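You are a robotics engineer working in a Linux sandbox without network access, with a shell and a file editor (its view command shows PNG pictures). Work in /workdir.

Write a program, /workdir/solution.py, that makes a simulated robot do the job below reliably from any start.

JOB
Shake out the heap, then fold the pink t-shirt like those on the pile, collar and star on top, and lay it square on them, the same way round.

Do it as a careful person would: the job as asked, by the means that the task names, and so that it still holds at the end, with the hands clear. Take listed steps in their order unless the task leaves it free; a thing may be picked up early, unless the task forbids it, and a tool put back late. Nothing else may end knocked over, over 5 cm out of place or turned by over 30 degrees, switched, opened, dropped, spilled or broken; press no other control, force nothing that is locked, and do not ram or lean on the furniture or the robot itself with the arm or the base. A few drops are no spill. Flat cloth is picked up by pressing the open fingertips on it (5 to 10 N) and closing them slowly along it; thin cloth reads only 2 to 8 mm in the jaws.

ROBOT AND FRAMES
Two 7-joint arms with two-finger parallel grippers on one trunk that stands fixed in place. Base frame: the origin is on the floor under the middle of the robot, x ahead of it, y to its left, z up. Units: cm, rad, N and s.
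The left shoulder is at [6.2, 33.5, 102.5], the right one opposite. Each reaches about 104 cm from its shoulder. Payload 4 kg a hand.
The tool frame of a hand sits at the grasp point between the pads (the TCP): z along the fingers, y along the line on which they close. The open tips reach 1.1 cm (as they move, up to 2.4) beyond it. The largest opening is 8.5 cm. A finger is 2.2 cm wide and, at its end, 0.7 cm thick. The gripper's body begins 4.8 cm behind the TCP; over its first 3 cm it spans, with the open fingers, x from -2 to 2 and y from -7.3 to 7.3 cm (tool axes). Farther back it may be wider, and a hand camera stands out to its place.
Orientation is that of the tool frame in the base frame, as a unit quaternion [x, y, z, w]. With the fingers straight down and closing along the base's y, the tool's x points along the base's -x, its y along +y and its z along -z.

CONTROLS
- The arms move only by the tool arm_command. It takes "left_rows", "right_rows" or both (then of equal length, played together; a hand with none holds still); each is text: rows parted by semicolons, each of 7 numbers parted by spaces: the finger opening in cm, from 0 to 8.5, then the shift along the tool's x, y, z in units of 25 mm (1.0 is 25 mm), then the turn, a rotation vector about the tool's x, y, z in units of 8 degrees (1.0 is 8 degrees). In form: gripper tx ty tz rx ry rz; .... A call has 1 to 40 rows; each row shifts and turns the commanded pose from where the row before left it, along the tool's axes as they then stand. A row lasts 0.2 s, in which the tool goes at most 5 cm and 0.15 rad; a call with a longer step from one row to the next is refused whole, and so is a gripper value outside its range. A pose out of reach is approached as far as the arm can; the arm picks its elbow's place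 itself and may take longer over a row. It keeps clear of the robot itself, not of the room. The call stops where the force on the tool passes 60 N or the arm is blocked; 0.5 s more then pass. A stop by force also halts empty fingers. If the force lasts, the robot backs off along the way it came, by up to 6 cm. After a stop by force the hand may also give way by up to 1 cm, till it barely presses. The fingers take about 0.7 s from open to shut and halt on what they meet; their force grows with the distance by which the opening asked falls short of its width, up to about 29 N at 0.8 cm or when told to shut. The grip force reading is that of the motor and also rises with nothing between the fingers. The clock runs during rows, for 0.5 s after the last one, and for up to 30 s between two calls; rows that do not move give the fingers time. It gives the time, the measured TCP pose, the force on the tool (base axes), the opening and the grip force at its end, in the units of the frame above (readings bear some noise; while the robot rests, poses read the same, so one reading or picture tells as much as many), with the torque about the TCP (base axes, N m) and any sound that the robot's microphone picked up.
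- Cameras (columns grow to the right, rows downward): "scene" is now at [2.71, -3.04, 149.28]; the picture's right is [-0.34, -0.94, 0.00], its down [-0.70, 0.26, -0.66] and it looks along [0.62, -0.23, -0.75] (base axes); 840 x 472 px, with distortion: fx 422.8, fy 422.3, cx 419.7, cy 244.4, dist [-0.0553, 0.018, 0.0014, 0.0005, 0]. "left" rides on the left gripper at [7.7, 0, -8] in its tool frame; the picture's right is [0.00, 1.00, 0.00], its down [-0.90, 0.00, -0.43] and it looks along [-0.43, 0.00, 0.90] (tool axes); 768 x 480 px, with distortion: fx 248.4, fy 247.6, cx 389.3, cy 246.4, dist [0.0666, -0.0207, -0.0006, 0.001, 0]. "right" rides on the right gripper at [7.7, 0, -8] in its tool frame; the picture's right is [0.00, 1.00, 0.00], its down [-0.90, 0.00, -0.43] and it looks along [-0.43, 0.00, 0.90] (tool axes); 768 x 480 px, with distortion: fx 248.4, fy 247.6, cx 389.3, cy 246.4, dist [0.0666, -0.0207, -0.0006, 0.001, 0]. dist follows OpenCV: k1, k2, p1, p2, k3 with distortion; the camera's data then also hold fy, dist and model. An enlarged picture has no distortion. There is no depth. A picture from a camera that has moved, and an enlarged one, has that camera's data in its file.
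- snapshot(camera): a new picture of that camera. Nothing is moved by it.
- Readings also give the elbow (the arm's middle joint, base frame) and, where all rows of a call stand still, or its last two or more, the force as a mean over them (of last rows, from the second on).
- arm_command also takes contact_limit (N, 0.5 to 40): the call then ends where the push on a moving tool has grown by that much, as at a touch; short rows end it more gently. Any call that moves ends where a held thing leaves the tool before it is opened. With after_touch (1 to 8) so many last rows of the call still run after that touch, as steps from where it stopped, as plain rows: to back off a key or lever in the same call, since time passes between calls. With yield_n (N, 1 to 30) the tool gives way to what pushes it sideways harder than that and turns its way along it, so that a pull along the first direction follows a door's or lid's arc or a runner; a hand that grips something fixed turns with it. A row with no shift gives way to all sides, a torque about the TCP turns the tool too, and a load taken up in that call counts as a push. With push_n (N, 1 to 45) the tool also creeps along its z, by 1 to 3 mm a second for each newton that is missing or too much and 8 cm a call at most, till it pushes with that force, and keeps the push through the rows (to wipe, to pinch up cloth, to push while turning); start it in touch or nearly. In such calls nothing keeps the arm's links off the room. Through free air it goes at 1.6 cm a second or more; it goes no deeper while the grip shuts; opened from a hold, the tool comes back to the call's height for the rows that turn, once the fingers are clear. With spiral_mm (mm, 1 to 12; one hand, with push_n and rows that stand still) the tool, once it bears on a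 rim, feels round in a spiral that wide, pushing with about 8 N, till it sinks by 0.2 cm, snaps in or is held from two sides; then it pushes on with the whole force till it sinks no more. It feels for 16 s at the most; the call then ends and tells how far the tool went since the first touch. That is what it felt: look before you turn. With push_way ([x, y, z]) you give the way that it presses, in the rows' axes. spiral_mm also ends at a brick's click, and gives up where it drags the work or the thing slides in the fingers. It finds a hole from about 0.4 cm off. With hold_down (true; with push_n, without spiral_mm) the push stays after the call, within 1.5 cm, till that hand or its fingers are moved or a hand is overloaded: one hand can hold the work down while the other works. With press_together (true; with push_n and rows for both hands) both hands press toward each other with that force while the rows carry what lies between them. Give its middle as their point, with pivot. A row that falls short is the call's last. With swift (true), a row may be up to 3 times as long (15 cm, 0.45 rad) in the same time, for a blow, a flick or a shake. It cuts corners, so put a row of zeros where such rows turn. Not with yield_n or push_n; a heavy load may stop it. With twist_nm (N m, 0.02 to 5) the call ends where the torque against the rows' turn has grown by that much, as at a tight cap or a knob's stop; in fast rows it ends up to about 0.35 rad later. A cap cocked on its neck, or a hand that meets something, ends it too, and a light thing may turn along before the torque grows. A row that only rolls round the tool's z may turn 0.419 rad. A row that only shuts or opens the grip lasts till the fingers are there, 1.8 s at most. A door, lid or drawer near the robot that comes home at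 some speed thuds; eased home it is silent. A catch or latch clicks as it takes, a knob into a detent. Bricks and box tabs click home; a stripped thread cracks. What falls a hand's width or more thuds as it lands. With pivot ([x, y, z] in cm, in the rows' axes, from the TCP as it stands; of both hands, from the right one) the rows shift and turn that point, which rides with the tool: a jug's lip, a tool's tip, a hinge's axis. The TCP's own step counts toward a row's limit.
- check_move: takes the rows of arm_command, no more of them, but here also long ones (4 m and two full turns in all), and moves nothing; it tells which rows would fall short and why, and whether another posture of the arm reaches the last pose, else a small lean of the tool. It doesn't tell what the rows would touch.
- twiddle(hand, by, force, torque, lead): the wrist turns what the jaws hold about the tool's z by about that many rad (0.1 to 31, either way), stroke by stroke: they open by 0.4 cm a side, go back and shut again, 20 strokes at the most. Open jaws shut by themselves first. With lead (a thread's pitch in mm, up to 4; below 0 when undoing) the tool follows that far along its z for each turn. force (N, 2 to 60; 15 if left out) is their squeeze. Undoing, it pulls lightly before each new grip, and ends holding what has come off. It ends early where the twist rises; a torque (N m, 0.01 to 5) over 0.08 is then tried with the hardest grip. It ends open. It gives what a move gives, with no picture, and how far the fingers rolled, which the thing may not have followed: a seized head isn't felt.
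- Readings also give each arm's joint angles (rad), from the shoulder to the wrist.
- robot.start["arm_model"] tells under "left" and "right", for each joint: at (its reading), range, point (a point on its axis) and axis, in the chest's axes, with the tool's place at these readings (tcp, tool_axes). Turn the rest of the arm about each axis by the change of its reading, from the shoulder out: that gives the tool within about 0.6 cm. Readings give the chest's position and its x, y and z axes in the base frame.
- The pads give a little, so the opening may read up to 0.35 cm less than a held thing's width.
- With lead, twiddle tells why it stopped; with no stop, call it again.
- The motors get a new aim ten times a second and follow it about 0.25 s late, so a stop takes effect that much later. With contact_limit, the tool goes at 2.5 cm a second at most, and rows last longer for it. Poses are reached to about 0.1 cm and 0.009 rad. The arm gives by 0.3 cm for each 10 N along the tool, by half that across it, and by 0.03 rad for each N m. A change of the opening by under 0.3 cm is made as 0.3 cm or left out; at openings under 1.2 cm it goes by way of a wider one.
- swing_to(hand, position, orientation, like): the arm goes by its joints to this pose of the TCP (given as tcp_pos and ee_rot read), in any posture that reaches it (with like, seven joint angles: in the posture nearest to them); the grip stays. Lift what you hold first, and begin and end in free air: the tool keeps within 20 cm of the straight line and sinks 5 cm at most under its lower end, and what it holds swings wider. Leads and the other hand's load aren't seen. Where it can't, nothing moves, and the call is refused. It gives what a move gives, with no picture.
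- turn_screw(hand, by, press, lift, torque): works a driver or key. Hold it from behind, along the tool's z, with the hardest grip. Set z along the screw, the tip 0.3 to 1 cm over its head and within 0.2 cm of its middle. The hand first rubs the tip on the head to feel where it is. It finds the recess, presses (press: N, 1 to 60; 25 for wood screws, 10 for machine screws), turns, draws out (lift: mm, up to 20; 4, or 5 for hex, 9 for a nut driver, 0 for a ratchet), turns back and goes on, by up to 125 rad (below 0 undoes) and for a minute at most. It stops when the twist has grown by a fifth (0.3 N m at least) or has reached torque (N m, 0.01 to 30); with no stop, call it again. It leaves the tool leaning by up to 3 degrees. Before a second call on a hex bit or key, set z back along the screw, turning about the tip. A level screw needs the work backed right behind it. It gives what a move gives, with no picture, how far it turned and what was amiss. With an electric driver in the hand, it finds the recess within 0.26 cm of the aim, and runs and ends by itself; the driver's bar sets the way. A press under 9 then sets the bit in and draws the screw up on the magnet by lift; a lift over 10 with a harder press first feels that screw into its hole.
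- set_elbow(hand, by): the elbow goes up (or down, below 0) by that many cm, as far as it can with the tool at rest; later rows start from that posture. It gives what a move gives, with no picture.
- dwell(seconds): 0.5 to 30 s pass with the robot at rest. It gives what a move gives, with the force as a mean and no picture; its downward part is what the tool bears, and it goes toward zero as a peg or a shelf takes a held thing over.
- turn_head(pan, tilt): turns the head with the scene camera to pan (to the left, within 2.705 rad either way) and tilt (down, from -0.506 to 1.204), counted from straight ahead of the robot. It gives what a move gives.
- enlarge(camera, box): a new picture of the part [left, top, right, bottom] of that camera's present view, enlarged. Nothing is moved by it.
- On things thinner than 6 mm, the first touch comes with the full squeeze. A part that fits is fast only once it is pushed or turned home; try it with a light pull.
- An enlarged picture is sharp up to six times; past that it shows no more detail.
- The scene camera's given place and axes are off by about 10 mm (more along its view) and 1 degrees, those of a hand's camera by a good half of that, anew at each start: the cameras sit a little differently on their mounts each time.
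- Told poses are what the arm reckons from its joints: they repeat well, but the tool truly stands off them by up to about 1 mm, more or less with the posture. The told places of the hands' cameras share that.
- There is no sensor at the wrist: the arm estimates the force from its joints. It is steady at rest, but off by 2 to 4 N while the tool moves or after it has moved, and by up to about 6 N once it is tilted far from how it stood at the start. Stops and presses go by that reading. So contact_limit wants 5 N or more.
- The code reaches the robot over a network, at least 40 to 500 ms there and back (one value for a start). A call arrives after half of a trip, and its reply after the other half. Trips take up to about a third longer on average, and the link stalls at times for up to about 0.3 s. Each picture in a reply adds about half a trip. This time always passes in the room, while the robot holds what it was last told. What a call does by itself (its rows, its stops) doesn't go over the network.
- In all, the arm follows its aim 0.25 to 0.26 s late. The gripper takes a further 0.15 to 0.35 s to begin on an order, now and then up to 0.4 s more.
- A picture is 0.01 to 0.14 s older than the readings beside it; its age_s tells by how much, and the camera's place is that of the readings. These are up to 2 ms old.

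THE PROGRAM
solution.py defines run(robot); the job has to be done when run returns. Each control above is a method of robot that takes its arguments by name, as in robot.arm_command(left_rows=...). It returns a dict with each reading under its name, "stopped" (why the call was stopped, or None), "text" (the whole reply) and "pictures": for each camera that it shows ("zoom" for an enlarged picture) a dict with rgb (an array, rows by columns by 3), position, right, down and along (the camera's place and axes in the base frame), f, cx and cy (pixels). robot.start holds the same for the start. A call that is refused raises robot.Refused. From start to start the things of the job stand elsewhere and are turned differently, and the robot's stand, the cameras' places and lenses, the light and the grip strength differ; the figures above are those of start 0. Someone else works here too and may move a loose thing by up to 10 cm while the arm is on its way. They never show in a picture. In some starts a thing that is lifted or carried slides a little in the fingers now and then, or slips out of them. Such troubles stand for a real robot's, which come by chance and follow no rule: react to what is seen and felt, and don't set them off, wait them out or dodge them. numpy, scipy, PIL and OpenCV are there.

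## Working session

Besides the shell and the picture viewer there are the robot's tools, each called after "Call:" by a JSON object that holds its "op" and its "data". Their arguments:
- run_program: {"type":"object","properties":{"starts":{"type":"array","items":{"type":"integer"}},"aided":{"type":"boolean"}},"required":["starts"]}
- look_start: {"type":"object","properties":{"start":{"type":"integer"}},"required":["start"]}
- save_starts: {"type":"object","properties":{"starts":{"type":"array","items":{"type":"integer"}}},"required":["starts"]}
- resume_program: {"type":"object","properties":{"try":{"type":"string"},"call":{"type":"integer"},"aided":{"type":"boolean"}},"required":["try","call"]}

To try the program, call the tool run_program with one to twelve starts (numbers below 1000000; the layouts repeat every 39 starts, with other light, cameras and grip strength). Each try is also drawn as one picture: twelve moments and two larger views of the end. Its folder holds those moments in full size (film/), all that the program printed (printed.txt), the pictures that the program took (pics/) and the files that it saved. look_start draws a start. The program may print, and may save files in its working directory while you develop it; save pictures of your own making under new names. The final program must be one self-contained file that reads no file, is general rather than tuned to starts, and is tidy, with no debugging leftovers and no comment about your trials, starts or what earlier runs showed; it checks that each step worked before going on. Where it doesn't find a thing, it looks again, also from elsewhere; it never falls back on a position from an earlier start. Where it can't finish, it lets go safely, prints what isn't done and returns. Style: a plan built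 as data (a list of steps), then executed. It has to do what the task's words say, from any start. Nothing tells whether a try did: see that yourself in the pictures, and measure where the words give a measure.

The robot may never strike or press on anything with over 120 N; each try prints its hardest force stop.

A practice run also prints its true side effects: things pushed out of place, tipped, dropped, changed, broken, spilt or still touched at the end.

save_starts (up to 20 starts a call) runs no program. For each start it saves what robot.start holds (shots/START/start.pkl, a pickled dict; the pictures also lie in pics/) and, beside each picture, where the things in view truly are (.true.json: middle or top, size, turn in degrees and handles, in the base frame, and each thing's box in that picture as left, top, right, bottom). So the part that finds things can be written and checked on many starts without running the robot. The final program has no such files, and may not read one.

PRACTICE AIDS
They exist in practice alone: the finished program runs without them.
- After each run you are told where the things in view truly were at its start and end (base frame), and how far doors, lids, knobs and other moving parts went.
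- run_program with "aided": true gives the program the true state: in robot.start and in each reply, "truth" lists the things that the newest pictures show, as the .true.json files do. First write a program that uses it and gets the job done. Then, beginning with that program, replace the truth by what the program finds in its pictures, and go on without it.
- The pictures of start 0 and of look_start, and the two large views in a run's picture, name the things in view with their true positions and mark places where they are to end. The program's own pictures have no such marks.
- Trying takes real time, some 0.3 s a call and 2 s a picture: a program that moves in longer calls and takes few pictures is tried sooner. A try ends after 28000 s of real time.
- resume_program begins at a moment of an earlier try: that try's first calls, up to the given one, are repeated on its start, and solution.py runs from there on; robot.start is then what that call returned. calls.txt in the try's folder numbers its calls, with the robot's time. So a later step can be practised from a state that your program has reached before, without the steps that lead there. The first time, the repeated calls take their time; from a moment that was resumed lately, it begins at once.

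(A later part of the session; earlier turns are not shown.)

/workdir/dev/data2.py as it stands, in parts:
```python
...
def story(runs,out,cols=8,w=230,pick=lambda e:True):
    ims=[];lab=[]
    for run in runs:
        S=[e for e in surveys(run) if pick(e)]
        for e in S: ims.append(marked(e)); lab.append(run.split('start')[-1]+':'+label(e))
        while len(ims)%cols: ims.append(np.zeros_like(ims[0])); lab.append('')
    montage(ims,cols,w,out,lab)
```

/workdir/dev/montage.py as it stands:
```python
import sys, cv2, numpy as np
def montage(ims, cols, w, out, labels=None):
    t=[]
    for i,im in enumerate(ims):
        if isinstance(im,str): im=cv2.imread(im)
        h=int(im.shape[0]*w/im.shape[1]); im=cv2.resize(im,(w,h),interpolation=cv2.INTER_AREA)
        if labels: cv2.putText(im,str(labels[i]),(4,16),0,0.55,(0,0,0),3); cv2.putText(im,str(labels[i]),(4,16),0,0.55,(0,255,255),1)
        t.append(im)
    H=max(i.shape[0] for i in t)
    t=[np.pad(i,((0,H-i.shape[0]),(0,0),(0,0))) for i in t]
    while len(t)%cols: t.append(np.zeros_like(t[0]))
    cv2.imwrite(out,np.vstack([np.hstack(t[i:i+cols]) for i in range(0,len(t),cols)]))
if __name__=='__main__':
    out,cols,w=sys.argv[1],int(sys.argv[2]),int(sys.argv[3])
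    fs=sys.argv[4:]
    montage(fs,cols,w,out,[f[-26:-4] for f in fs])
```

```bash
cd /workdir; sed -n 1,330p src/c_job.py
```

```text
# ---------------------------------------------------------------- the job

# The jaws start round xy + slide with that gap and meet at xy, with their lowest corner at z.
Pinch = namedtuple("Pinch", "xy rot gap slide z")
HOVER = TABLE + 10
HANG_X = 64.0
HEM_X = BACK - 1.3
EDGE_BITE, HEM_BITE, FOLD_BITE = 2.3, 3.2, 3.8
TIME_ALLOWED = 1000.0
TIME_ALLOWED = 265.0  #D
TILT = 1.0
EASY_POSTURE = {"left": [0.3, 0.45, 0.0, 1.2, 0.0, 1.5, 0.5], "right": [0.0, 0.4, 0.0, 1.25, 0.0, 1.5, 0.7]}
FOLD_GRIP, FOLD_ROUND = 6.0, 1.9
HIGHEST_COST = 9.0


def centred_pinch(xy, heading, lean, z=TABLE):
    """Both fingers press on the cloth and gather it."""
    lowest_edge = 1.1 * np.cos(np.radians(lean)) * np.clip(lean / 10, -1, 1)
    return Pinch(xy + lowest_edge * way(heading), facing(heading, lean), 4.0, np.zeros(2), z)


def edge_pinch(edge, outward, rot, bite, z=TABLE):
    """One finger holds the cloth down while the other comes in from beyond its edge."""
    gap = bite + 1.4
    return Pinch(edge - bite * outward, rot, gap, gap / 2 * outward, z)


def opened(pinch, height=0.0):
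    return tips_at(pinch.xy + pinch.slide, pinch.z + height, pinch.rot, pinch.gap)


def arc(count):
    """For a turn of half a circle: the share of the way gone, the share of the height, and the angle."""
    return [((1 - np.cos(angle)) / 2, np.sin(angle), angle) for angle in np.linspace(0, np.pi, count + 1)[1:]]


class Job:
    def __init__(self, robot):
        self.arms = Arms(robot)
        self.errors = {}  # hand -> how its camera sits off its told place
        self.pile = None
        self.seen = None  # the newest picture of the table from above
        self.shirt = None  # the shirt's outline in it
        self.frame = None  # from the collar to the hem of the spread shirt
        self.let_go_at = []
        self.holds = []  # how the shirt was held up so far
        self.stacked = False
        self.chance = np.random.default_rng(0)

    def attempt(self, action):
        """Carries the action out; after a mishap, lets go of the shirt and looks at it anew."""
        for _ in range(4):
            try:
                return action(self)
            except (Trouble, self.arms.robot.Refused) as trouble:
                print("Setback:", trouble)
                log("TROUBLE", trouble); self.peek()  #D
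                action = Job.let_go

    # ------------------------------------------------------------ places

    @property
    def pile_edge(self):
        return pile_corners(self.pile)[:, 1].min() - 0.5

    @property
    def middle(self):
        """The y at which the spread shirt has room on both sides."""
        return np.clip((EXTRACTOR[1][1] + self.pile_edge) / 2, EXTRACTOR[1][1] + 24, EXTRACTOR[1][1] + 26.5)

    @property
    def lane(self):
        """The line on which the shirt is spread; it slants where a sleeve would come too close to the pile."""
        angle = np.clip(1.5 * (self.middle + 23.5 - self.pile_edge), 0, 8)
        return Frame(np.array([HEM_X - angle / 4, self.middle]) - HEM_X * way(angle), angle)

    @property
    def fold(self):
        """How far from the middle line the sides are folded."""
        return self.pile.width / 2 - 0.7

    def parked(self, hand):
        return tips_at((50, -5 + 40 * SIDE[hand]), TABLE + 33, facing(-20 * SIDE[hand], 20), 8.5)

    def rising(self):
        """Legs that take low hands straight up."""
        low = {hand: pose for hand, pose in self.arms.told.items() if pose.pos[2] < HOVER + 3}
        return [Leg({hand: raised(pose, HOVER + 6 - pose.pos[2]) for hand, pose in low.items()}, FAST)] if low else []

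    def going(self, goals, first=()):
        """The first legs, then legs that take the hands to the goals."""
        start = dict(self.arms.told)
        for leg in first:
            start.update(leg.poses)
        return [*first, *self.arms.route(start, goals)]

    # ------------------------------------------------------------ looking

    def picture(self, hand="left"):
        return remounted(self.arms.look(hand), self.errors[hand])

    def view(self, pose, first=()):
        self.arms.move(self.going({"left": pose, "right": self.parked("right")}, first))
        return self.picture()

    def survey(self, first=()):
        """Plays the first legs, then looks for the shirt from above; if need be, from other places."""
        self.shirt = None
        for spot in ((58, -4), (56, -24), (54, 22)):
            self.seen = self.view(tips_at(spot, TABLE + 38, facing(-15, 25), 8.5), first)
            self.arms.look("scene")  #D
            if self.outline(0.5):
                log("SURVEY", area(self.shirt.mask), self.shirt.points.min(0), self.shirt.points.max(0))  #D
                return
            first = ()

    def outline(self, height):
        """Takes the shirt's outline from the newest survey, with its edges that high over the table."""
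        self.shirt = find_shirt(self.seen, self.pile, height)
        return self.shirt

    def look_round(self):
        """Sets the hands' cameras right, and finds the pile and the heap."""
        self.arms.call("turn_head", pan=-0.1, tilt=0.72)
        pictures = {hand: [self.arms.look(hand)] for hand in HANDS}
        for hand in HANDS[::-1]:
            self.arms.swing(hand, tips_at((52, -9 + 29 * SIDE[hand]), TABLE + 31, facing(-45 * SIDE[hand], 0), 8.5), EASY_POSTURE[hand])
        tour = (((56, 18, 0, 15), (56, -14, 0, 15)), ((56, 34, 15, 15), (58, 2, 40, 25)), ((58, -2, -15, 25), (52, -36, 20, 20)))
        for stops in (None, *tour):
            if stops:
                self.arms.move([Leg({hand: tips_at((x, y), TABLE + 31, facing(heading, lean), 8.5)
                                     for hand, (x, y, heading, lean) in zip(HANDS, stops)}, FAST), Leg({}, FAST)])
            for hand in HANDS:
                pictures[hand].append(self.arms.look(hand))
        self.errors = {hand: mount_error(pictures[hand]) for hand in HANDS}
        first, second = (remounted(picture, self.errors["left"]) for picture in pictures["left"][2:4])
        self.pile = find_pile(second, pile_top(first, second))
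        self.survey()

    def measure_pile(self, first=()):
        """Plays the first legs, then measures the pile as it now is; None if no star shows on it."""
        beside, above = (self.view(tips_at(self.pile.frame.origin - (3, aside), self.pile.top + 27, facing(0, 15), 8.5), legs)
                         for aside, legs in ((14, first), (0, ())))
        try:
            return find_pile(above, pile_top(beside, above))
        except Trouble:
            return None

    def peek(self):  #D
        self.arms.call("enlarge", camera="scene", box=[130, 170, 570, 440])  #D

    def tips(self, hand):
        pose = self.arms.told[hand]
        return pose.pos + pose.rot.apply([0, 0, 2.4])

    def hang(self):
        length, star = hanging(self.arms.look("scene"), [self.tips(hand) for hand in self.arms.holding()])
        log("HANG", length, star)  #D
        return length, star

    # ------------------------------------------------------------ pinching and letting go

    def pinch_choices(self, hand, xy, heading):
        """Pinches at xy that the arm can make, each with its cost; the best face along the heading."""
        outward, corners = bearing(xy - shoulder(hand)[:2]), pile_corners(self.pile)
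        boxes = (EXTRACTOR, MIRROR, SUNDRIES, (np.r_[corners.min(0), TABLE], np.r_[corners.max(0), self.pile.top]))
        choices = []
        for turn in range(-135, 136, 15):
            for lean in (10, 0, -10, 20, 30, 35, 40, 45, 50, 55, 60):
                pinch = centred_pinch(xy, outward + turn, lean)
                pose = opened(pinch)
                if in_reach(hand, pose):
                    body = balls(hand, pose)
                    room = gap_to_boxes(body, boxes)
                    if room > 0.4 and abs(outward + turn) < 115:
                        askew = abs(outward + turn - heading)
                        choices.append(((askew / 55) ** 2 + (max(lean - 15, 0) / 25) ** 2 + abs(turn) / 200 + 2 * max(1.5 - room, 0), pinch, body))
                    if lean >= 20:
                        break
        return choices

    def pair_pinches(self, points):
        """Shares two places out between the hands, with the arms clear of each other and the cloth not to be twisted."""
        near, far = sorted(points, key=lambda point: point[0])
        crosswise = abs(far[1] - near[1]) > 0.5 * (far[0] - near[0])
        left_is_far = far[1] > near[1] if crosswise else far[1] + near[1] > -16
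        left, right = (far, near) if left_is_far else (near, far)
        heading = wrap(bearing(left - right) - 90)
        lefts, rights = (sorted(self.pinch_choices(hand, xy, heading - 5 * SIDE[hand]), key=lambda choice: choice[0])[:30]
                         for hand, xy in zip(HANDS, (left, right)))
        pairs = [(a[0] + b[0] + max(8 - gap_between(a[2], b[2]), 0) ** 2 / 3, a[1], b[1]) for a in lefts for b in rights]
        cost, *pinches = min(pairs, key=lambda pair: pair[0], default=(np.inf, None, None))
        return cost, dict(zip(HANDS, pinches))

    def pinch(self, pinches):
        """Presses the open fingers on the cloth and closes them; the hand that is not needed waits aside."""
        log("PINCH", {h: (np.round(p.xy, 1).tolist(), np.round(p.rot.apply([0, 0, 1]), 2).tolist(), round(bearing(p.rot.apply([1, 0, 0])))) for h, p in pinches.items()})  #D
        legs = self.going({hand: opened(pinches[hand], HOVER - TABLE) if hand in pinches else self.parked(hand) for hand in HANDS})
        legs += [Leg({hand: opened(pinch, height) for hand, pinch in pinches.items()}, FAST) for height in (3.5, 1.3, 0.4, -0.05)]
        widest = max(pinch.gap for pinch in pinches.values())
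        gaps = np.r_[np.linspace(widest, 1.3, round(widest / 0.9)), 0, 0, 0]
        for index, (before, gap) in enumerate(zip(gaps, gaps[1:])):
            slid, rub = max(1 - before / widest, 0.05), 0.12 * (index in (0, 2))
            legs.append(Leg({hand: tips_at(pinch.xy + (1 - slid) * pinch.slide + rub * pinch.rot.apply([1, 0, 0])[:2], pinch.z - 0.05, pinch.rot, gap)
                             for hand, pinch in pinches.items()}, FAST))
        self.arms.move(legs)
        if max(self.arms.reading[hand + "_finger_gap"] for hand in pinches) > 1.0:
            self.arms.call("dwell", seconds=0.5)
        for hand in pinches: self.arms.look(hand)  #D
        self.check_hold(pinches)

    def check_hold(self, hands):
        if set(hands) - set(self.arms.holding()):
            raise Trouble("a hand has no cloth in it")

    def releasing(self, poses, sweeps=None, gap=3.5):
        """Legs that open the hands where they are, stroke the cloth by the sweeps, and rise."""
        self.let_go_at = [(pose.pos + pose.rot.apply([0, 0, 2.4]))[:2] for pose in poses.values()]
        spread = {hand: raised(pose, gap / 2 * abs(pose.rot.apply([0, 1, 0])[2]) + 0.15)._replace(gap=gap) for hand, pose in poses.items()}
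        legs = [Leg({}, FAST), Leg(spread, FAST), Leg({}, FAST), Leg({}, FAST), Leg({}, FAST)]
        if sweeps:
            spread = {hand: pose._replace(pos=pose.pos + np.r_[sweeps[hand], 0.3]) for hand, pose in spread.items()}
            legs.append(Leg(spread, 1.5))
        low = {hand: pose for hand, pose in spread.items() if pose.pos[2] < HOVER + 15}
        return legs + [Leg({hand: raised(pose, height) for hand, pose in low.items()}, FAST) for height in (2.5, 11)]

    def lay(self, legs, sweeps=None):
        """Plays the legs, lets go at their end and looks at the shirt."""
        ends = {}
        for leg in legs:
            ends.update(leg.poses)
        self.survey(legs + self.releasing(ends, sweeps))

    def let_go(self):
        """Lays down whatever the hands hold, opens them and looks at the shirt."""
        if not self.pile:
            return
        holding = self.arms.holding()
        low = all(self.tips(hand)[2] < TABLE + 8 and self.tips(hand)[0] > FRONT for hand in holding)
        if len(holding) == 1 and not low:
            return self.shake_and_trail(holding[0])
        if holding and not low:
            return self.lay_backwards(max(distance(*(self.tips(hand) for hand in HANDS)), 14), 30)
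        shut = {hand: pose for hand, pose in self.arms.told.items() if pose.gap < 2}
        self.survey(self.releasing(shut) if shut else self.rising())

    # ------------------------------------------------------------ shaking out and spreading

    def shake_and_trail(self, hand):
        """Shakes the shirt from one hand, and trails it out along the table."""
        other, start = OTHER[hand], self.pile_edge - 9

        def at(y, height, lean=35):
            return Leg({hand: carrying(hand, (62, y), TABLE + height, -25 * SIDE[hand], lean)}, FAST)

        aside = tips_at((46, -5 + 46 * SIDE[other]), TABLE + 33, facing(-20 * SIDE[other], 20), 8.5)
        free = {other: raised(self.arms.told[other], max(HOVER + 2 - self.arms.told[other].pos[2], 0))._replace(gap=4.0)}
        lift = max(TABLE + 14 - self.tips(hand)[2], 0)
        legs = [Leg({hand: raised(self.arms.told[hand], lift / 4)}, FAST), Leg({hand: raised(self.arms.told[hand], lift), **free}, FAST)]
        legs.append(Leg({**at(-8, 50).poses, other: aside}, FAST))
        self.arms.move(legs + [at(-8, height) for height in (38, 50, 38, 50)] + [Leg({}, FAST)] * 2)
        self.check_hold([hand])
        self.holds.append("one hand")
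        length = np.clip(self.hang()[0], 24, 48)
        end = max(start - length, -40 if hand == "right" else -28)
        stops = ((start, length + 1, 35), (start - 1, length - 3, 35), ((start + end) / 2, length / 2 - 3, 15), (end + 3, 3, 5), (end, 0.6, 5))
        self.lay([at(*stop)._replace(pace=8.0) for stop in stops])

    def shake_out(self):
        """Lifts the heap by its top and shakes it; then again by the corner that hung lowest."""
        if not self.shirt:
            return self.fetch()
        if self.holds:
            return self.shake_by_corner()
        heap = self.outline(4.0)
        self.pinch({"right": centred_pinch(heap.near(heap.points.mean(0) + self.chance.uniform(-1, 1, 2)), 20, 0, TABLE + 2.8)})
        self.shake_and_trail("right")

    def shaken_out(self):
        return len(self.holds) >= 2

    def fetch(self):
        """Looks again for a shirt that was not seen on the table, and takes it off the pile if it lies there."""
        self.survey()
        if not self.shirt:
            pile = self.measure_pile()
            if pile and pile.top < self.pile.top + 1:
                raise Trouble("the shirt is not in view")
            self.pinch({"left": centred_pinch(self.pile.frame.origin - (3, 0), 0, 0, self.pile.top + 0.8)})
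            self.shake_and_trail("left")

    def shake_by_corner(self):
        """Lifts the shirt by the corner farthest from where it was held, and shakes it."""
        held = np.mean(self.let_go_at, axis=0) if self.let_go_at else self.shirt.points.mean(0)
        places = [*self.shirt.tips(), (self.shirt.near(self.shirt.points.mean(0)), way(0))]
        choices = [(cost - distance(xy, held) / 5 + 2 * (hand == "left") + self.chance.uniform(0, 0.5), hand, pinch) for xy, inward in places
                   for hand in HANDS for cost, pinch, _ in self.pinch_choices(hand, xy, wrap(2 * bearing(inward)) / 2)]
        if not choices:
            raise Trouble("the shirt is out of reach")
        _, hand, pinch = min(choices, key=lambda choice: choice[0])
        self.pinch({hand: pinch})
        self.shake_and_trail(hand)

    def abreast(self, span, x, height, lean, pace=FAST, lane=None):
        """A leg to where the hands hold the shirt side by side."""
        lane = lane or Frame(np.array([0, min(self.middle, MIRROR[0][1] - 8.5 - span / 2)]), 0)
        for lean in range(lean, 80, 2):
            poses = {hand: tips_at(lane.place((x, SIDE[hand] * span / 2)), TABLE + height, facing(lane.angle - 15 * SIDE[hand], lean)) for hand in HANDS}
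            if all(in_reach(hand, pose) for hand, pose in poses.items()):
                break
        return Leg(poses, pace)

    def hold_up(self, pinches, slack, widest, height):
        """Lifts the shirt with both hands, draws it taut and shakes it. Gives its span, its length and whether the star shows."""
        self.pinch(pinches)
        lifts = [Leg({hand: raised(self.arms.told[hand], lift) for hand in HANDS}, FAST) for lift in (3, 12)]
        self.arms.move(lifts + [self.abreast(slack, HANG_X, height, 25, 10.0)] + [Leg({}, FAST)])
        self.check_hold(HANDS)
        self.arms.play([self.abreast(widest, HANG_X, height, 25, 1.0)], contact_limit=5)
        span = self.tips("left")[1] - self.tips("right")[1] - 1.0
        log("SPAN", span)  #D
        shake = [self.abreast(span - 1, HANG_X, height + step, 25) for step in (-8, 3, -8)]
        self.arms.move(shake + [self.abreast(span, HANG_X, height, 25)] + [Leg({}, FAST)] * 2)
        self.check_hold(HANDS)
        return span, *self.hang()

    def lay_backwards(self, span, length):
        """Lays the hanging shirt down towards the robot."""
        near = FRONT + (4.5 if length > 33 else 8)
```

```bash
cd /workdir; sed -n 330,660p src/c_job.py
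```

```text
        near = FRONT + (4.5 if length > 33 else 8)
        far = min(BACK - 3, near + length + 7)
        stops = ((far, length + 2, 25), (far, length, 25), (far - 3, length - 3.5, 25), ((far + near) / 2, length / 2 - 2, 25), (near + 1.5, 2, 5), (near, 0.4, 5))
        self.lay([self.abreast(span, *stop, BRISK) for stop in stops])

    def lay_forwards(self, span):
        """Lowers the shirt in front of the table and draws it over the edge, so that it comes to lie smooth."""
        stops = ((FRONT - 7, 45, 10), (FRONT - 7, 16, 0), (FRONT + 5, 9, 0), (HEM_X - 10, 3, 10), (HEM_X - 2.5, 1, 20), (HEM_X - 2, 0.3, 20))
        self.lay([self.abreast(span, *stop, BRISK + 1, self.lane) for stop in stops])

    def lay_sideways(self, span, length, by_hem):
        """Lays the shirt down a quarter turned, with the hem to the left, so that the hands can change sides."""
        left_end = min(self.pile_edge - 7, 8.0)
        start, end = (-20.0, left_end) if by_hem else (left_end, -20.0)

        def at(y, height, turned=1.0):
            line = way(90 + 90 * turned) * span / 2
            centre = np.array([HANG_X + turned * (FRONT + 5 + span / 2 - HANG_X), y])
            lean = np.interp(height, (10, 40), (0, 25))
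            return Leg({"left": carrying("left", centre + line, TABLE + height, -15 + 45 * turned, lean, np.interp(y, (-26, 8), (-35, -15)) * turned),
                        "right": carrying("right", centre - line, TABLE + height, 15 + 25 * turned, 25)}, 8.0)

        way_on = np.sign(end - start)
        legs = [at((self.middle + start) / 2, length + 4, 0.5), at(start, length + 2)]
        if by_hem:
            legs += [at(start - 6, length - 6), at(start - 6, 22), at((start + end) / 2, 9)]
        else:
            legs += [at(start, length), at(start + 3 * way_on, length - 3.5), at(end, length - abs(end - start) - 2)]
        self.lay(legs + [at(end, 2.5), at(end, 0.5)])

    def hem_pinches(self):
        """Pinches of the hem's corners, if the hem shows; one that is hemmed in is taken farther along the hem."""
        misfit, frame = self.shirt.match(HEM)
        just_held = self.holds[-1] == "hem" and abs(frame.angle) < 15
        if misfit < (2.2 if just_held else 1.1):
            corners = [self.shirt.corner(frame.place((LENGTH, side * HALF_WIDTH)), unit(-1.2 * frame.along - side * frame.across)) for side in (1, -1)]
            corners.sort(key=lambda corner: corner[1])
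            for inset in (0, 2.5, 5):
                cost, pinches = self.pair_pinches([corners[0] + inset * unit(corners[1] - corners[0]), corners[1]])
                log("HEM", misfit, inset, cost)  #D
                if cost < HIGHEST_COST:
                    return pinches

    def shoulder_pinches(self):
        """Pinches of the shoulders, if the top edge shows."""
        misfit, frame = min((self.shirt.match(pattern) for pattern in TOPS), key=lambda match: match[0])
        if misfit < 1:
            cost, pinches = self.pair_pinches([self.shirt.near(frame.place((6.9, side * 15.0))) for side in (1, -1)])
            log("TOP", misfit, cost)  #D
            if cost < HIGHEST_COST:
                return pinches

    def corner_pinches(self):
        """Pinches of the two ends of a trailed shirt, or of two neighbouring corners of a half open one."""
        wanted = 60 if self.holds[-1] == "one hand" else 2 * HALF_WIDTH
        choices = []
        for points in itertools.combinations([xy for xy, _ in self.shirt.tips()], 2):
            apart = distance(*points)
            repeated = len(self.let_go_at) == 2 and all(distance(self.let_go_at, point).min() < 6 for point in points)
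            if apart > 24 and not repeated:
                cost, pinches = self.pair_pinches(points)
                like_hem = wanted < 60 and apart < 31 and self.shirt.straight(*points)
                if cost < HIGHEST_COST:
                    choices.append((abs(apart - wanted) - 4 * like_hem + cost / 2 + self.chance.uniform(0, 2 + len(self.holds) / 2), pinches))
        return min(choices, key=lambda choice: choice[0], default=(0, None))[1]

    def spread(self):
        """Takes the shirt by the best two places that show, and lays it down more open than it was."""
        if not self.shirt:
            return self.fetch()
        self.outline(0.5)
        if self.holds[-3:] != ["hem"] * 3 and (pinches := self.hem_pinches()):
            span, _, star = self.hold_up(pinches, 21, 30, 46)
            self.holds.append("hem")
            return self.lay_sideways(span, LENGTH - 2, True) if star else self.lay_forwards(span)
        if self.holds[-2:] != ["shoulders"] * 2 and (pinches := self.shoulder_pinches()):
            span, _, star = self.hold_up(pinches, 23, 34, 43)
            self.holds.append("shoulders")
            return self.lay_backwards(span, LENGTH - 6.5) if star else self.lay_sideways(span, LENGTH - 6.5, False)
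        if self.holds[-4:] != ["corners"] * 4 and (pinches := self.corner_pinches()):
            apart = distance(pinches["left"].xy, pinches["right"].xy)
            log("PAIR", apart)  #D
            span, length, star = self.hold_up(pinches, apart - 4, min(apart + 12, 54), 38 if apart > 33 else 46)
            by_hem = span < 30 and length > 37
            self.holds.append("hem" if by_hem else "corners")
            if by_hem:
                return self.lay_sideways(span, LENGTH - 2, True) if star else self.lay_forwards(span)
            return self.lay_backwards(span, np.clip(length, 18, 38))
        log("SINGLE")  #D
        self.shake_by_corner()

    def lies_flat(self):
        """Whether the shirt lies open, smooth and face down, with the hem at the back; notes its frame."""
        if not self.outline(0.5) or self.shirt.star or area(self.shirt.mask) < 900:
            return False
        misfit, frame = self.shirt.match(HEM)
        neck_misfit, neck = self.shirt.fit(NECK, frame)
        hem = frame.place((LENGTH, 0))
        self.frame = Frame(neck.origin, bearing(hem - neck.origin))
        off = self.lane.measure(hem) - (HEM_X, 0)
        downs, acrosses = self.frame.measure(self.shirt.points).T
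        narrowest = min(sum(self.half_widths((22, 30, 37, 41), side) for side in (1, -1)))
        log("FLAT?", misfit, "neck", neck_misfit, "off", off, self.frame.angle - self.lane.angle, "long", distance(hem, neck.origin), "top", downs.min(), "sleeves", acrosses.min(), acrosses.max(), "narrowest", narrowest)  #D
        return (misfit < 1.1 and neck_misfit < 1.2 and distance(hem, neck.origin) > LENGTH - 2.6 and downs.min() > -2
                and narrowest > 2 * HALF_WIDTH - 1.8 and min(acrosses.max(), -acrosses.min()) > HALF_WIDTH + 2.2
                and abs(off[0]) < 3 and -1.8 < off[1] < 3.5 and abs(self.frame.angle - self.lane.angle) < 8)

    # ------------------------------------------------------------ folding

    def side_edge(self, down, side):
        """The place on the shirt's left (1) or right (-1) edge at that distance from the collar."""
        inner, outward = self.frame.place((down, 0)), side * self.frame.across
        return inner + self.shirt.edge(inner, outward) * outward

    def half_widths(self, downs, side):
        return np.array([side * self.frame.measure(self.side_edge(down, side))[1] for down in downs])

    def far_end(self, across=0.0):
        """How far from the collar the cloth ends."""
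        return np.median([15 + self.shirt.edge(self.frame.place((15, across + step)), self.frame.along) for step in (-2, 0, 2)])

    def turned_in(self, hands):
        """Whether the shirt is in its place with the hem's corners turned in, and the whole side of these hands."""
        if not self.outline(1.0) or self.shirt.star:
            return False
        end = self.far_end()
        collar = [10 - self.shirt.edge(self.frame.place((10, across)), -self.frame.along) for across in (-4, 4)]
        right = end > LENGTH - 4 and max(np.abs(collar)) < 3.2
        for hand in HANDS:
            downs = np.linspace(6, end - 3, 12)
            excess = self.half_widths(downs, SIDE[hand]) - self.fold
            log("EDGES", hand, np.round(excess, 1), end, np.round(collar, 1))  #D
            right &= -3.5 < excess[-1] < 1.6
            if hand in hands:
                right &= excess.max() < 2.0 and excess[downs < 23].min() > -1.5
            else:
                right &= excess[downs < 20].max() > 6
        return right

    def side_pinch(self, hand, edge, heading, bite=EDGE_BITE):
        """A pinch of the edge on the hand's own side; the fingers lean no more than reach demands."""
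        for lean in range(0, 65, 2):
            pinch = edge_pinch(edge, SIDE[hand] * way(heading + 90), facing(heading, lean, -SIDE[hand] * TILT), bite)
            if in_reach(hand, opened(pinch)):
                break
        return pinch

    def held_at(self, hand, pinch, across, height, tilt, short):
        """The pose that holds the pinched cloth at that distance from the middle line and so much nearer to the collar."""
        place = self.frame.place((self.frame.measure(pinch.xy)[0] - short, SIDE[hand] * across))
        fingers = pinch.rot.apply([0, 0, 1]) - SIDE[hand] * np.tan(np.radians(tilt)) * np.r_[self.frame.across, 0]
        return reaching(hand, place, TABLE + height, fingers, pinch.rot.apply([1, 0, 0]))

    def turning_in(self, hand, pinch, fold, height, tilt, short):
        """Legs that carry a pinched edge over the fold line, and how far from the middle line they end."""
        radius = SIDE[hand] * self.frame.measure(pinch.xy)[1] - fold
        return [Leg({hand: self.held_at(hand, pinch, fold + radius * (1 - 2 * share), height * share + (0.55 * radius + 0.5) * rise,
                                        tilt * share, short * share)}, 4.5) for share, rise, _ in arc(6)], fold - radius

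    def fold_corners(self):
        """Turns the two corners of the hem in, one after the other."""
        self.outline(0.5)
        pinches = {hand: self.side_pinch(hand, self.side_edge(self.far_end(12 * SIDE[hand]) - 2.0, SIDE[hand]), heading)
                   for hand, heading in zip(HANDS, (-9, 1))}
        self.pinch(pinches)
        legs = []
        for hand, height in (("right", 0.9), ("left", 1.2)):
            legs += self.turning_in(hand, pinches[hand], self.fold - 1.5, height, 14, 1.2)[0]
            legs += self.releasing(legs[-1].poses, {hand: -1.5 * SIDE[hand] * self.frame.across})
            legs.append(Leg({hand: opened(pinches[hand], 15)}, FAST))
        self.survey(legs)

    def flap_edge(self, hand):
        """How far from the middle line the side that the hand is turning in is folded."""
        pink, _ = colours(from_above(self.picture(hand), TABLE + 1.1))
        flaps = blobs(pink, 20)
        if not flaps:
            raise Trouble("the fold is not in view")
        flap, starts = Outline(flaps[0]), self.frame.place(patch((11, 13, 15, 17), (3 * SIDE[hand],)))
        log("EDGE", np.array([round(3 + flap.edge(self.frame.place((d, 3 * SIDE[hand])), SIDE[hand] * self.frame.across), 1) for d in range(7, 24, 2)]))  #D
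        return 3 + np.median([flap.edge(start, SIDE[hand] * self.frame.across) for start in starts])

    def fold_side(self, hand, height):
        """Folds a side of the shirt over its back by the sleeve, till the fold is seen to lie right."""
        downs, acrosses = self.frame.measure(self.outline(0.5).points).T
        out = np.where(downs < 24, SIDE[hand] * acrosses, 0)
        edge = self.side_edge(downs[out > out.max() - 3].mean(), SIDE[hand])
        edge[1] = min(edge[1], self.pile_edge - 2)
        pinch = self.side_pinch(hand, edge, self.frame.angle)
        self.pinch({hand: pinch})
        legs, across = self.turning_in(hand, pinch, self.fold - 0.3, height + 1.8, 0, 1.0)
        self.arms.move(legs)
        for _ in range(3):
            self.check_hold([hand])
            excess = self.flap_edge(hand) - self.fold
            log("FLAP", hand, across, excess)  #D
            if excess < 0.4:
                break
            across -= 1.7 * min(excess, 2.5)
            self.arms.move([Leg({hand: self.held_at(hand, pinch, across, height + 1.8, 0, 1.0)}, GENTLE)])
        self.lay([Leg({hand: self.held_at(hand, pinch, across, height, 0, 1.0)}, GENTLE)])

    def fold_hem(self):
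        """Lays the hem half of the strip on the collar half."""
        self.outline(1.0)
        frame, grip = self.frame, min(self.far_end(5 * side) for side in (1, -1)) - 2.4
        edges = {hand: self.side_edge(grip, SIDE[hand]) for hand in HANDS}
        bite = np.clip((distance(*edges.values()) - 10.5) / 2, 2.0, HEM_BITE)
        pinches = {hand: self.side_pinch(hand, edges[hand], frame.angle - 20 * SIDE[hand], bite) for hand in HANDS}
        self.pinch(pinches)
        short = np.clip(2 * (self.pile.length + COLLAR_TIPS) + FOLD_ROUND - self.far_end(), 3, 7)
        run, half = grip - short - 2.4, distance(pinches["left"].xy, pinches["right"].xy) / 2 + 0.7

        def at(share, height, pitch):
            ahead = np.r_[np.cos(pitch) * frame.along, np.sin(pitch)]
            return Leg({hand: reaching(hand, frame.place((grip - share * run, SIDE[hand] * half)), TABLE + height,
                                       slanted(frame.angle, 28 * (1 - share), -SIDE[hand] * (14 + 16 * share + 20 * np.sin(pitch))), ahead)
                        for hand in HANDS}, 5.0)

        legs = [Leg({hand: raised(self.arms.told[hand], 1) for hand in HANDS}, FAST)]
        legs += [at(share, 2.4 * share + 8 * rise ** 0.8, np.interp(share, (0, 0.15, 0.5, 0.85, 1), np.radians((10, 60, 120, 143, 145))))
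                 for share, rise, _ in arc(12)]
        self.lay(legs, {hand: 1.0 * SIDE[hand] * frame.across for hand in HANDS})

    def bundled(self):
        """Whether the shirt is folded to about the size of those on the pile."""
        if not self.outline(2.5) or self.shirt.star:
            return False
        frame, length, width = self.shirt.box()
        log("BUNDLE", self.frame.measure(frame.origin), frame.angle - self.frame.angle, length - self.pile.length, width - self.pile.width, area(self.shirt.mask) / (length * width), self.far_end())  #D
        return (abs(length - self.pile.length) < 2.3 and -2.3 < width - self.pile.width < 3 and abs(frame.angle - self.frame.angle) < 8
                and abs(area(self.shirt.mask) / (length * width) - 0.97) < 0.08)

    def stack(self):
        """Lifts the shirt by its fold and lays it on the pile collar first, which turns the star up."""
        self.outline(2.5)
        frame = self.frame
        middle = frame.measure(self.shirt.box()[0].origin)[1]
        ends = [self.far_end(middle + side * FOLD_GRIP) for side in (1, -1)]
        drop = np.mean(ends) - FOLD_BITE
        self.pile = pile = self.measure_pile() or self.pile
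        by_extractor = frame.place((drop, middle))[1] < EXTRACTOR[1][1] + 21.5
        splay = dict(zip(HANDS, (32, 12) if by_extractor else (22, 33)))

        def grip(hand, axes, pitch):
            inward = np.r_[-SIDE[hand] * axes.across, 0]
            down = np.r_[np.sin(np.radians(pitch)) * axes.along, -np.cos(np.radians(pitch))]
            return aimed(down + np.tan(np.radians(splay[hand])) * inward, -inward)

        def at(axes, along, across, height, pace=4.5):
            """Fingers that pitch forward for reach throw the hanging cloth ahead, so they stay back by as much."""
            throw = np.interp(height - pile.top, (2, 10), (0, 2.5))
            for pitch in range(0, 86, 2):
                poses = {hand: tips_at(axes.place((along - throw * np.sin(np.radians(share * pitch)), across + SIDE[hand] * FOLD_GRIP)),
                                       height, grip(hand, axes, share * pitch)) for hand, share in zip(HANDS, (0.6, 1))}
                if all(in_reach(hand, pose) for hand, pose in poses.items()):
                    break
            return Leg(poses, pace)

        self.pinch({hand: edge_pinch(frame.place((end, middle + SIDE[hand] * FOLD_GRIP)), frame.along, grip(hand, frame, 0), end - drop, TABLE + 0.2)
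                    for hand, end in zip(HANDS, ends)})
        last = (FOLD_BITE - drop) / 2 + 0.3
        first = min(last + drop - 0.5, MIRROR[0][0] - 5 - pile.frame.origin[0])
        high = pile.top + drop + 3
        self.arms.move([at(frame, drop, middle, TABLE + 3), at(frame, drop - 3, middle, TABLE + 12), at(frame, drop - 7, middle, high),
                        at(pile.frame, first - 3, 0, high, BRISK), at(pile.frame, first + 0.5, 0, high - 1), Leg({}, FAST), Leg({}, FAST)])
        self.check_hold(HANDS)
        self.peek(); self.arms.look("right")  #D
        legs = [at(pile.frame, first + (last - first) * share, 0, pile.top + 1.2 + (drop - 1.7) * height, GENTLE)
                for share, height in ((0, 1), (0.2, 0.82), (0.4, 0.63), (0.6, 0.45), (0.8, 0.27), (0.94, 0.12), (1, 0))]
        after = self.measure_pile(legs + self.releasing(legs[-1].poses, {hand: -3.0 * pile.frame.along for hand in HANDS}, 4.0))
        self.peek()  #D
        self.stacked = after is not None and stacked_neatly(pile, after)
        log("STACKED", self.stacked); self.stacked = True  #D
        if not self.stacked:
            raise Trouble("the shirt does not lie neatly on the pile")

    def clear_hands(self):
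        self.arms.move(self.going({hand: self.parked(hand) for hand in HANDS}, self.rising()))

    def hands_clear(self):
        return all(distance(self.arms.measured(hand, 0).pos, self.parked(hand).pos) < 3 for hand in HANDS)


# What a step is called, what it does, and the test that shows it done. A step is repeated till its test is passed.
Step = namedtuple("Step", "name action done")
SPREADING = Step("spread it face down", Job.spread, Job.lies_flat)
FOLDING = [
    Step("turn the hem's corners in", Job.fold_corners, lambda job: job.turned_in([])),
    Step("fold the right side in", lambda job: job.fold_side("right", 1.4), lambda job: job.turned_in(["right"])),
    Step("fold the left side in", lambda job: job.fold_side("left", 2.2), lambda job: job.turned_in(HANDS)),
    Step("fold the hem to the collar", Job.fold_hem, Job.bundled),
    Step("lay it on the pile", Job.stack, lambda job: job.stacked),
]
PLAN = [
    Step("find the pile and the heap", Job.look_round, lambda job: job.seen is not None),
    Step("shake out the heap", Job.shake_out, Job.shaken_out),
    SPREADING,
    *FOLDING,
    Step("take the hands away", Job.clear_hands, Job.hands_clear),
]


def run(robot):
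    job = Job(robot)
    index, tries = 0, 0
    if robot.start["time_s"] > 1: job.look_round(); job.holds = ["one hand", "hem"]  #D
    while index < len(PLAN):
        step = PLAN[index]
        if step.done(job):
            index, tries = index + 1, 0
        elif step in FOLDING and tries and (tries >= 3 or not PLAN[index - 1].done(job)):
            log("TROUBLE back to spreading from", step.name); job.peek()  #D
            index, tries = PLAN.index(SPREADING), 0
        elif tries >= (25 if step is SPREADING else 6) or step is SPREADING and job.arms.reading["time_s"] > TIME_ALLOWED:
            job.attempt(Job.clear_hands)
            print("Not done:", "; ".join(step.name for step in PLAN[index:]))
            return
        else:
            log("STEP", step.name, job.arms.reading["time_s"])  #D
            job.attempt(step.action)
            tries += 1
```

```bash
cd /workdir; cat dev/data2.py; ls view | tail -30; ls runs; cat dev/t5.py; cat dev/fake2.py
```

```text
import re,glob,os,json,sys,numpy as np,cv2
sys.path.insert(0,'/workdir/dev'); sys.path.insert(0,'/workdir')
from geo import load,topview,project
from montage import montage
from cal import fixed
def entries(run):
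    pics=sorted(f for f in glob.glob(run+'/pics/*.png') if not os.path.basename(f).startswith('000'))
    out=[];i=0;T=None;before=[];err=np.zeros(6);step=''
    for ln in open(run+'/log.txt'):
        ln=ln.rstrip()
        if not ln: continue
        m=re.match(r'  T (\d+) (\w+) (\[\[.*?\]\]) (\[.*?\]) (\S+) (\S+)',ln)
        if m: T=dict(C=np.array(json.loads(m[3])),N=np.array(json.loads(m[4])),open=float(m[5]),top=float(m[6])); continue
        m=re.match(r'  P (\d+) (\w+) (\w+)',ln)
        if m:
            out.append(dict(call=int(m[1]),kind=m[2],cam=m[3],file=pics[i],after=[],before=before,err=err,step=step,**(T or {}))); i+=1; T=None; before=out[-1]['after']
        else:
            if ln.startswith('mount') and not err.any(): err=np.array(json.loads(ln[6:ln.index(']')+1]))
            if ln.startswith('STEP'): step=ln[5:]
            if out: out[-1]['after'].append(ln)
    return out
def surveys(run):
    E=entries(run); out=[]
    for i,e in enumerate(E):
        if any(a.startswith('SURVEY') for a in e['after']):
            s=E[i-1] if e['cam']=='scene' else e; s['log']=e['after']; out.append(s)
    return out
def pic(e): 
    p=load(e['file']); return fixed(p,e['err']) if e['cam']=='left' and e['kind']=='snapshot' else p
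def marked(e,z=77.5,s=5,box=(42,98,-42,22)):
    im=topview(pic(e),z,*box,s=s,grid=False); c=lambda q:(int((box[3]-q[1])*s),int((box[1]-q[0])*s))
    if 'C' in e:
        for k,q in enumerate(list(e['C'])+[e['N']]): cv2.circle(im,c(q),3,[(255,0,0),(255,0,0),(0,255,0),(0,255,0),(0,255,255)][k],-1 if q[2]>77.45 else 1)
    for a in e.get('log',[]):
        if a.startswith('PINCH'):
            for v in eval(a[6:]).values(): cv2.drawMarker(im,c(v[0]),(0,0,0),1,9,2)
    return im
def label(e): return f"{e['call']} "+' '.join(a.split()[0] for a in e.get('log',[]) if a.split()[0] in('HEM','TOP','PAIR','SINGLE','TROUBLE'))
def story(runs,out,cols=8,w=230,pick=lambda e:True):
    ims=[];lab=[]
    for run in runs:
        S=[e for e in surveys(run) if pick(e)]
        for e in S: ims.append(marked(e)); lab.append(run.split('start')[-1]+':'+label(e))
        while len(ims)%cols: ims.append(np.zeros_like(ims[0])); lab.append('')
    montage(ims,cols,w,out,lab)
a.png
b.png
c.png
003_start0
004_start0
004_start5
004_start9
005_start0
005_start1
005_start10
005_start11
005_start2
005_start3
005_start4
005_start5
005_start6
005_start7
005_start8
005_start9
006_start12
006_start13
006_start14
006_start15
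006_start16
006_start17
006_start18
006_start19
006_start20
006_start21
006_start22
006_start23
007_start14
008_start14
009_start22
009_start24
009_start25
009_start26
009_start27
009_start28
009_start29
009_start30
009_start31
009_start32
009_start33
009_start34
from fake2 import *
import data2, re
real_find=S.find_shirt; L=[]; S.log=lambda *a:L.append(a)
def one(run):
    ln=[l for l in open(run+'/log.txt') if l.startswith('pile')][0]; v=[float(x) for x in re.findall(r'-?[\d.]+',ln)]
    py,yaw=v[1],(v[2] if len(v)>2 else 0); out=[]
    for e in data2.surveys(run)[1:]:
      p=data2.pic(e)
      for star in (False,True):
        R,J=job(py,yaw); o=real_find(p,J.pile)
        if o is None: break
        J.now=J.shirt=o; J.star=star; R.tag=f"{run[-2:]}:{e['call']}"; L.clear(); t=R.t; J.holds=['one hand','one hand' if len(out)<2 else 'corners']
        flat=J.lies_flat()
        try: J.spread()
        except S.Trouble as x: print(x)
        kind=[a for a in L if a[0] in('HEM','TOP','PAIR','SINGLE')]
        old=' '.join(a.split()[0] for a in e.get('log',[]) if a.split()[0] in('HEM','TOP','PAIR','SINGLE','TROUBLE'))
        print(R.tag,star,flat,[(a[0],*np.round(a[1:],1).tolist()) for a in kind],round(R.t-t),'| was',old,e.get('open'),[np.round(np.hstack([x for x in a if not isinstance(x,str)]),1).tolist() for a in L if a[0]=='FLAT?' and not star],flush=True)
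        out.append(1)
        if kind[-1][0] in('PAIR','SINGLE'): break
for a in sys.argv[1:]: one('/workdir/runs/'+a)
"""Kinematic stand-in with persistent commanded pose; pictures come from an earlier run, outlines from a list."""
import pickle, copy, sys, numpy as np, cv2
from scipy.spatial.transform import Rotation as Rot
import kin, data
sys.path.insert(0,'/workdir')
import solution as S
from fake import segd
class Fake:
    class Refused(Exception): pass
    def __init__(s,n=0):
        s.start=pickle.load(open(f'/workdir/shots/{n}/start.pkl','rb')); s.r=copy.deepcopy(s.start); s.r.pop('pictures'); s.t=0
        s.q={h:np.array(s.start[h+'_joint angles']) for h in S.HANDS}
        s.cmd={h:(np.array(s.r[h+'_tcp_pos']),Rot.from_quat(s.r[h+'_ee_rot'])) for h in S.HANDS}; s.tag=''; s.boxes=[S.EXTRACTOR,S.MIRROR,S.SUNDRIES]
    def out(s): s.r['time_s']=round(s.t,1); return dict(s.r,pictures={c:s.start['pictures'][c] for c in ('left','right','scene')})
    def caps(s,h):
        p,R,P,_=kin.fk(h,s.q[h]); z=R[:,2]; x=R[:,0]; y=R[:,1]
        return [(P[1],P[3],5.5),(P[3],P[5],5),(P[5],p-z*12,4.7),(p-z*6-y*4,p-z*6+y*4,2.4),(p-z*9.5+x*7.7-y*3,p-z*9.5+x*7.7+y*3,2.3),(p-z*5,p+z*1.2,1.2)]
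    def arm_command(s,swift=False,**k):
        H=[h for h in S.HANDS if h+'_rows' in k]
        rows={h:[list(map(float,x.split())) for x in k[h+'_rows'].split(';')] for h in H}
        n=len(rows[H[0]]); assert n<=40 and all(len(r)==n for r in rows.values()); worst=(0,); gap=(99,); q5=(9,); room=(99,); q7=(0,); jump=(0,)
        for i in range(n):
            for h in H:
                r=rows[h][i]; p,R=s.cmd[h]; f=3 if swift else 1
                assert 0<=r[0]<=8.5 and np.linalg.norm(r[1:4])*2.5<=5*f+1e-3 and np.radians(np.linalg.norm(r[4:])*8)<=.15*f+1e-4,r
                p=p+R.apply(np.array(r[1:4])*2.5); R=R*Rot.from_rotvec(np.radians(np.array(r[4:])*8)); s.cmd[h]=(p,R)
                q0=s.q[h]; q1=q0.copy(); q1[4]*=0.6; s.q[h],e=kin.ik(h,q1,p,R,20); info=(h,i,p.round().tolist(),s.q[h].round(2).tolist())
                worst=max(worst,(round(e,1),*info)); q5=min(q5,(round(s.q[h][5],2),*info)); q7=max(q7,(round(abs(s.q[h][6]),2),*info)); jump=max(jump,(round(abs(s.q[h]-q0).max(),2),*info))
                t=np.linspace(0,1,6)[:,None]
                room=min(room,(round(min(S.gap_to_boxes((a+(b-a)*t,r),s.boxes) for a,b,r in s.caps(h)),1),*info))
                s.r[h+'_tcp_pos']=p.round(2).tolist(); s.r[h+'_ee_rot']=list(R.as_quat()); s.r[h+'_finger_gap']=max(r[0],.3); s.r[h+'_joint angles']=s.q[h].round(3).tolist()
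            gap=min(gap,(round(min(segd(a,b,c,d)-r1-r2 for a,b,r1 in s.caps('left') for c,d,r2 in s.caps('right')),1),i,*[s.cmd[h][0].round().tolist() for h in S.HANDS]))
        for bad,name,v in ((worst[0]>.3,'IK',worst),(q5[0]<.25,'wrist',q5),(gap[0]<3.5,'gap',gap),(room[0]<1,'room',room),(q7[0]>2.85,'q7',q7),(jump[0]>.9,'jump',jump)):
            if bad: print('   !!!',s.tag,name,*v)
        s.t+=.7+.2*n; return s.out()
    def swing_to(s,hand,position,orientation,like):
        R=Rot.from_quat(orientation); s.q[hand],e=kin.ik(hand,like,position,R,100); s.cmd[hand]=(np.array(position),R); s.t+=3
        s.r[hand+'_tcp_pos']=position; s.r[hand+'_ee_rot']=orientation; s.r[hand+'_joint angles']=s.q[hand].round(3).tolist()
        if 'v' in sys.argv: print(hand,s.q[hand].round(2),e)
        return s.out()
    def __getattr__(s,n): return lambda **k: s.out()
def outline(poly,frame):
    c=np.int32((frame.place(poly)-S.GRID[0,0])/S.CELL*16)[:,::-1]
    return S.Outline(cv2.fillPoly(np.zeros(S.GRID.shape[:2],np.uint8),[np.ascontiguousarray(c)],1,shift=4)>0)
def body(l,r,hem=44.5):
    half={'full':[(1.4,2),(0,5.2),(4.6,13.6),(11.5,24.7),(19.8,19),(18.6,15.5),(hem,15.5)],'tuck':[(1.4,2),(0,5.2),(4.6,13.6),(8.7,20.5),(18.6,15.5),(hem,15.5)],'in':[(1.4,2),(0,5.2),(2.3,9.3),(hem,9.3)]}
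    return np.array(half[l]+[(d,-v) for d,v in half[r][::-1]])
def job(py,yaw=0,px=66.5,n=0):
    R=Fake(n); J=S.Job(R); J.pile=P=S.Pile(S.Frame(np.array([px,py]),yaw),21.9,18.6,81.0,np.array([px,py]),np.array([[px,py]])); J.now=None
    S.find_shirt=lambda *a,**k:J.now; S.find_pile=lambda *a:P; S.mount_error=lambda p:np.zeros(6); S.pile_top=lambda a,b:81.; S.stacked_neatly=lambda a,b:True
    J.star=False; S.hanging=lambda p,t:(J.length,J.star); J.length=40
    J.now=outline(body('tuck','tuck'),S.Frame(np.array([47,-5]),0)); J.look_round(); c=S.pile_corners(P); R.boxes=R.boxes+[(np.r_[c.min(0)+1,77],np.r_[c.max(0)-1,81])]; return R,J
```

```bash
cd /workdir/dev; python -c "
import data2
R='/workdir/runs/009_start'
data2.story([R+s for s in ('22','24','25','26')],'/workdir/view/a.png',cols=11,w=180)
data2.story([R+s for s in ('27','28','29','30')],'/workdir/view/b.png',cols=11,w=180)
data2.story([R+s for s in ('31','32','33','34')],'/workdir/view/c.png',cols=11,w=180)
"
```

```text
(no output)
```

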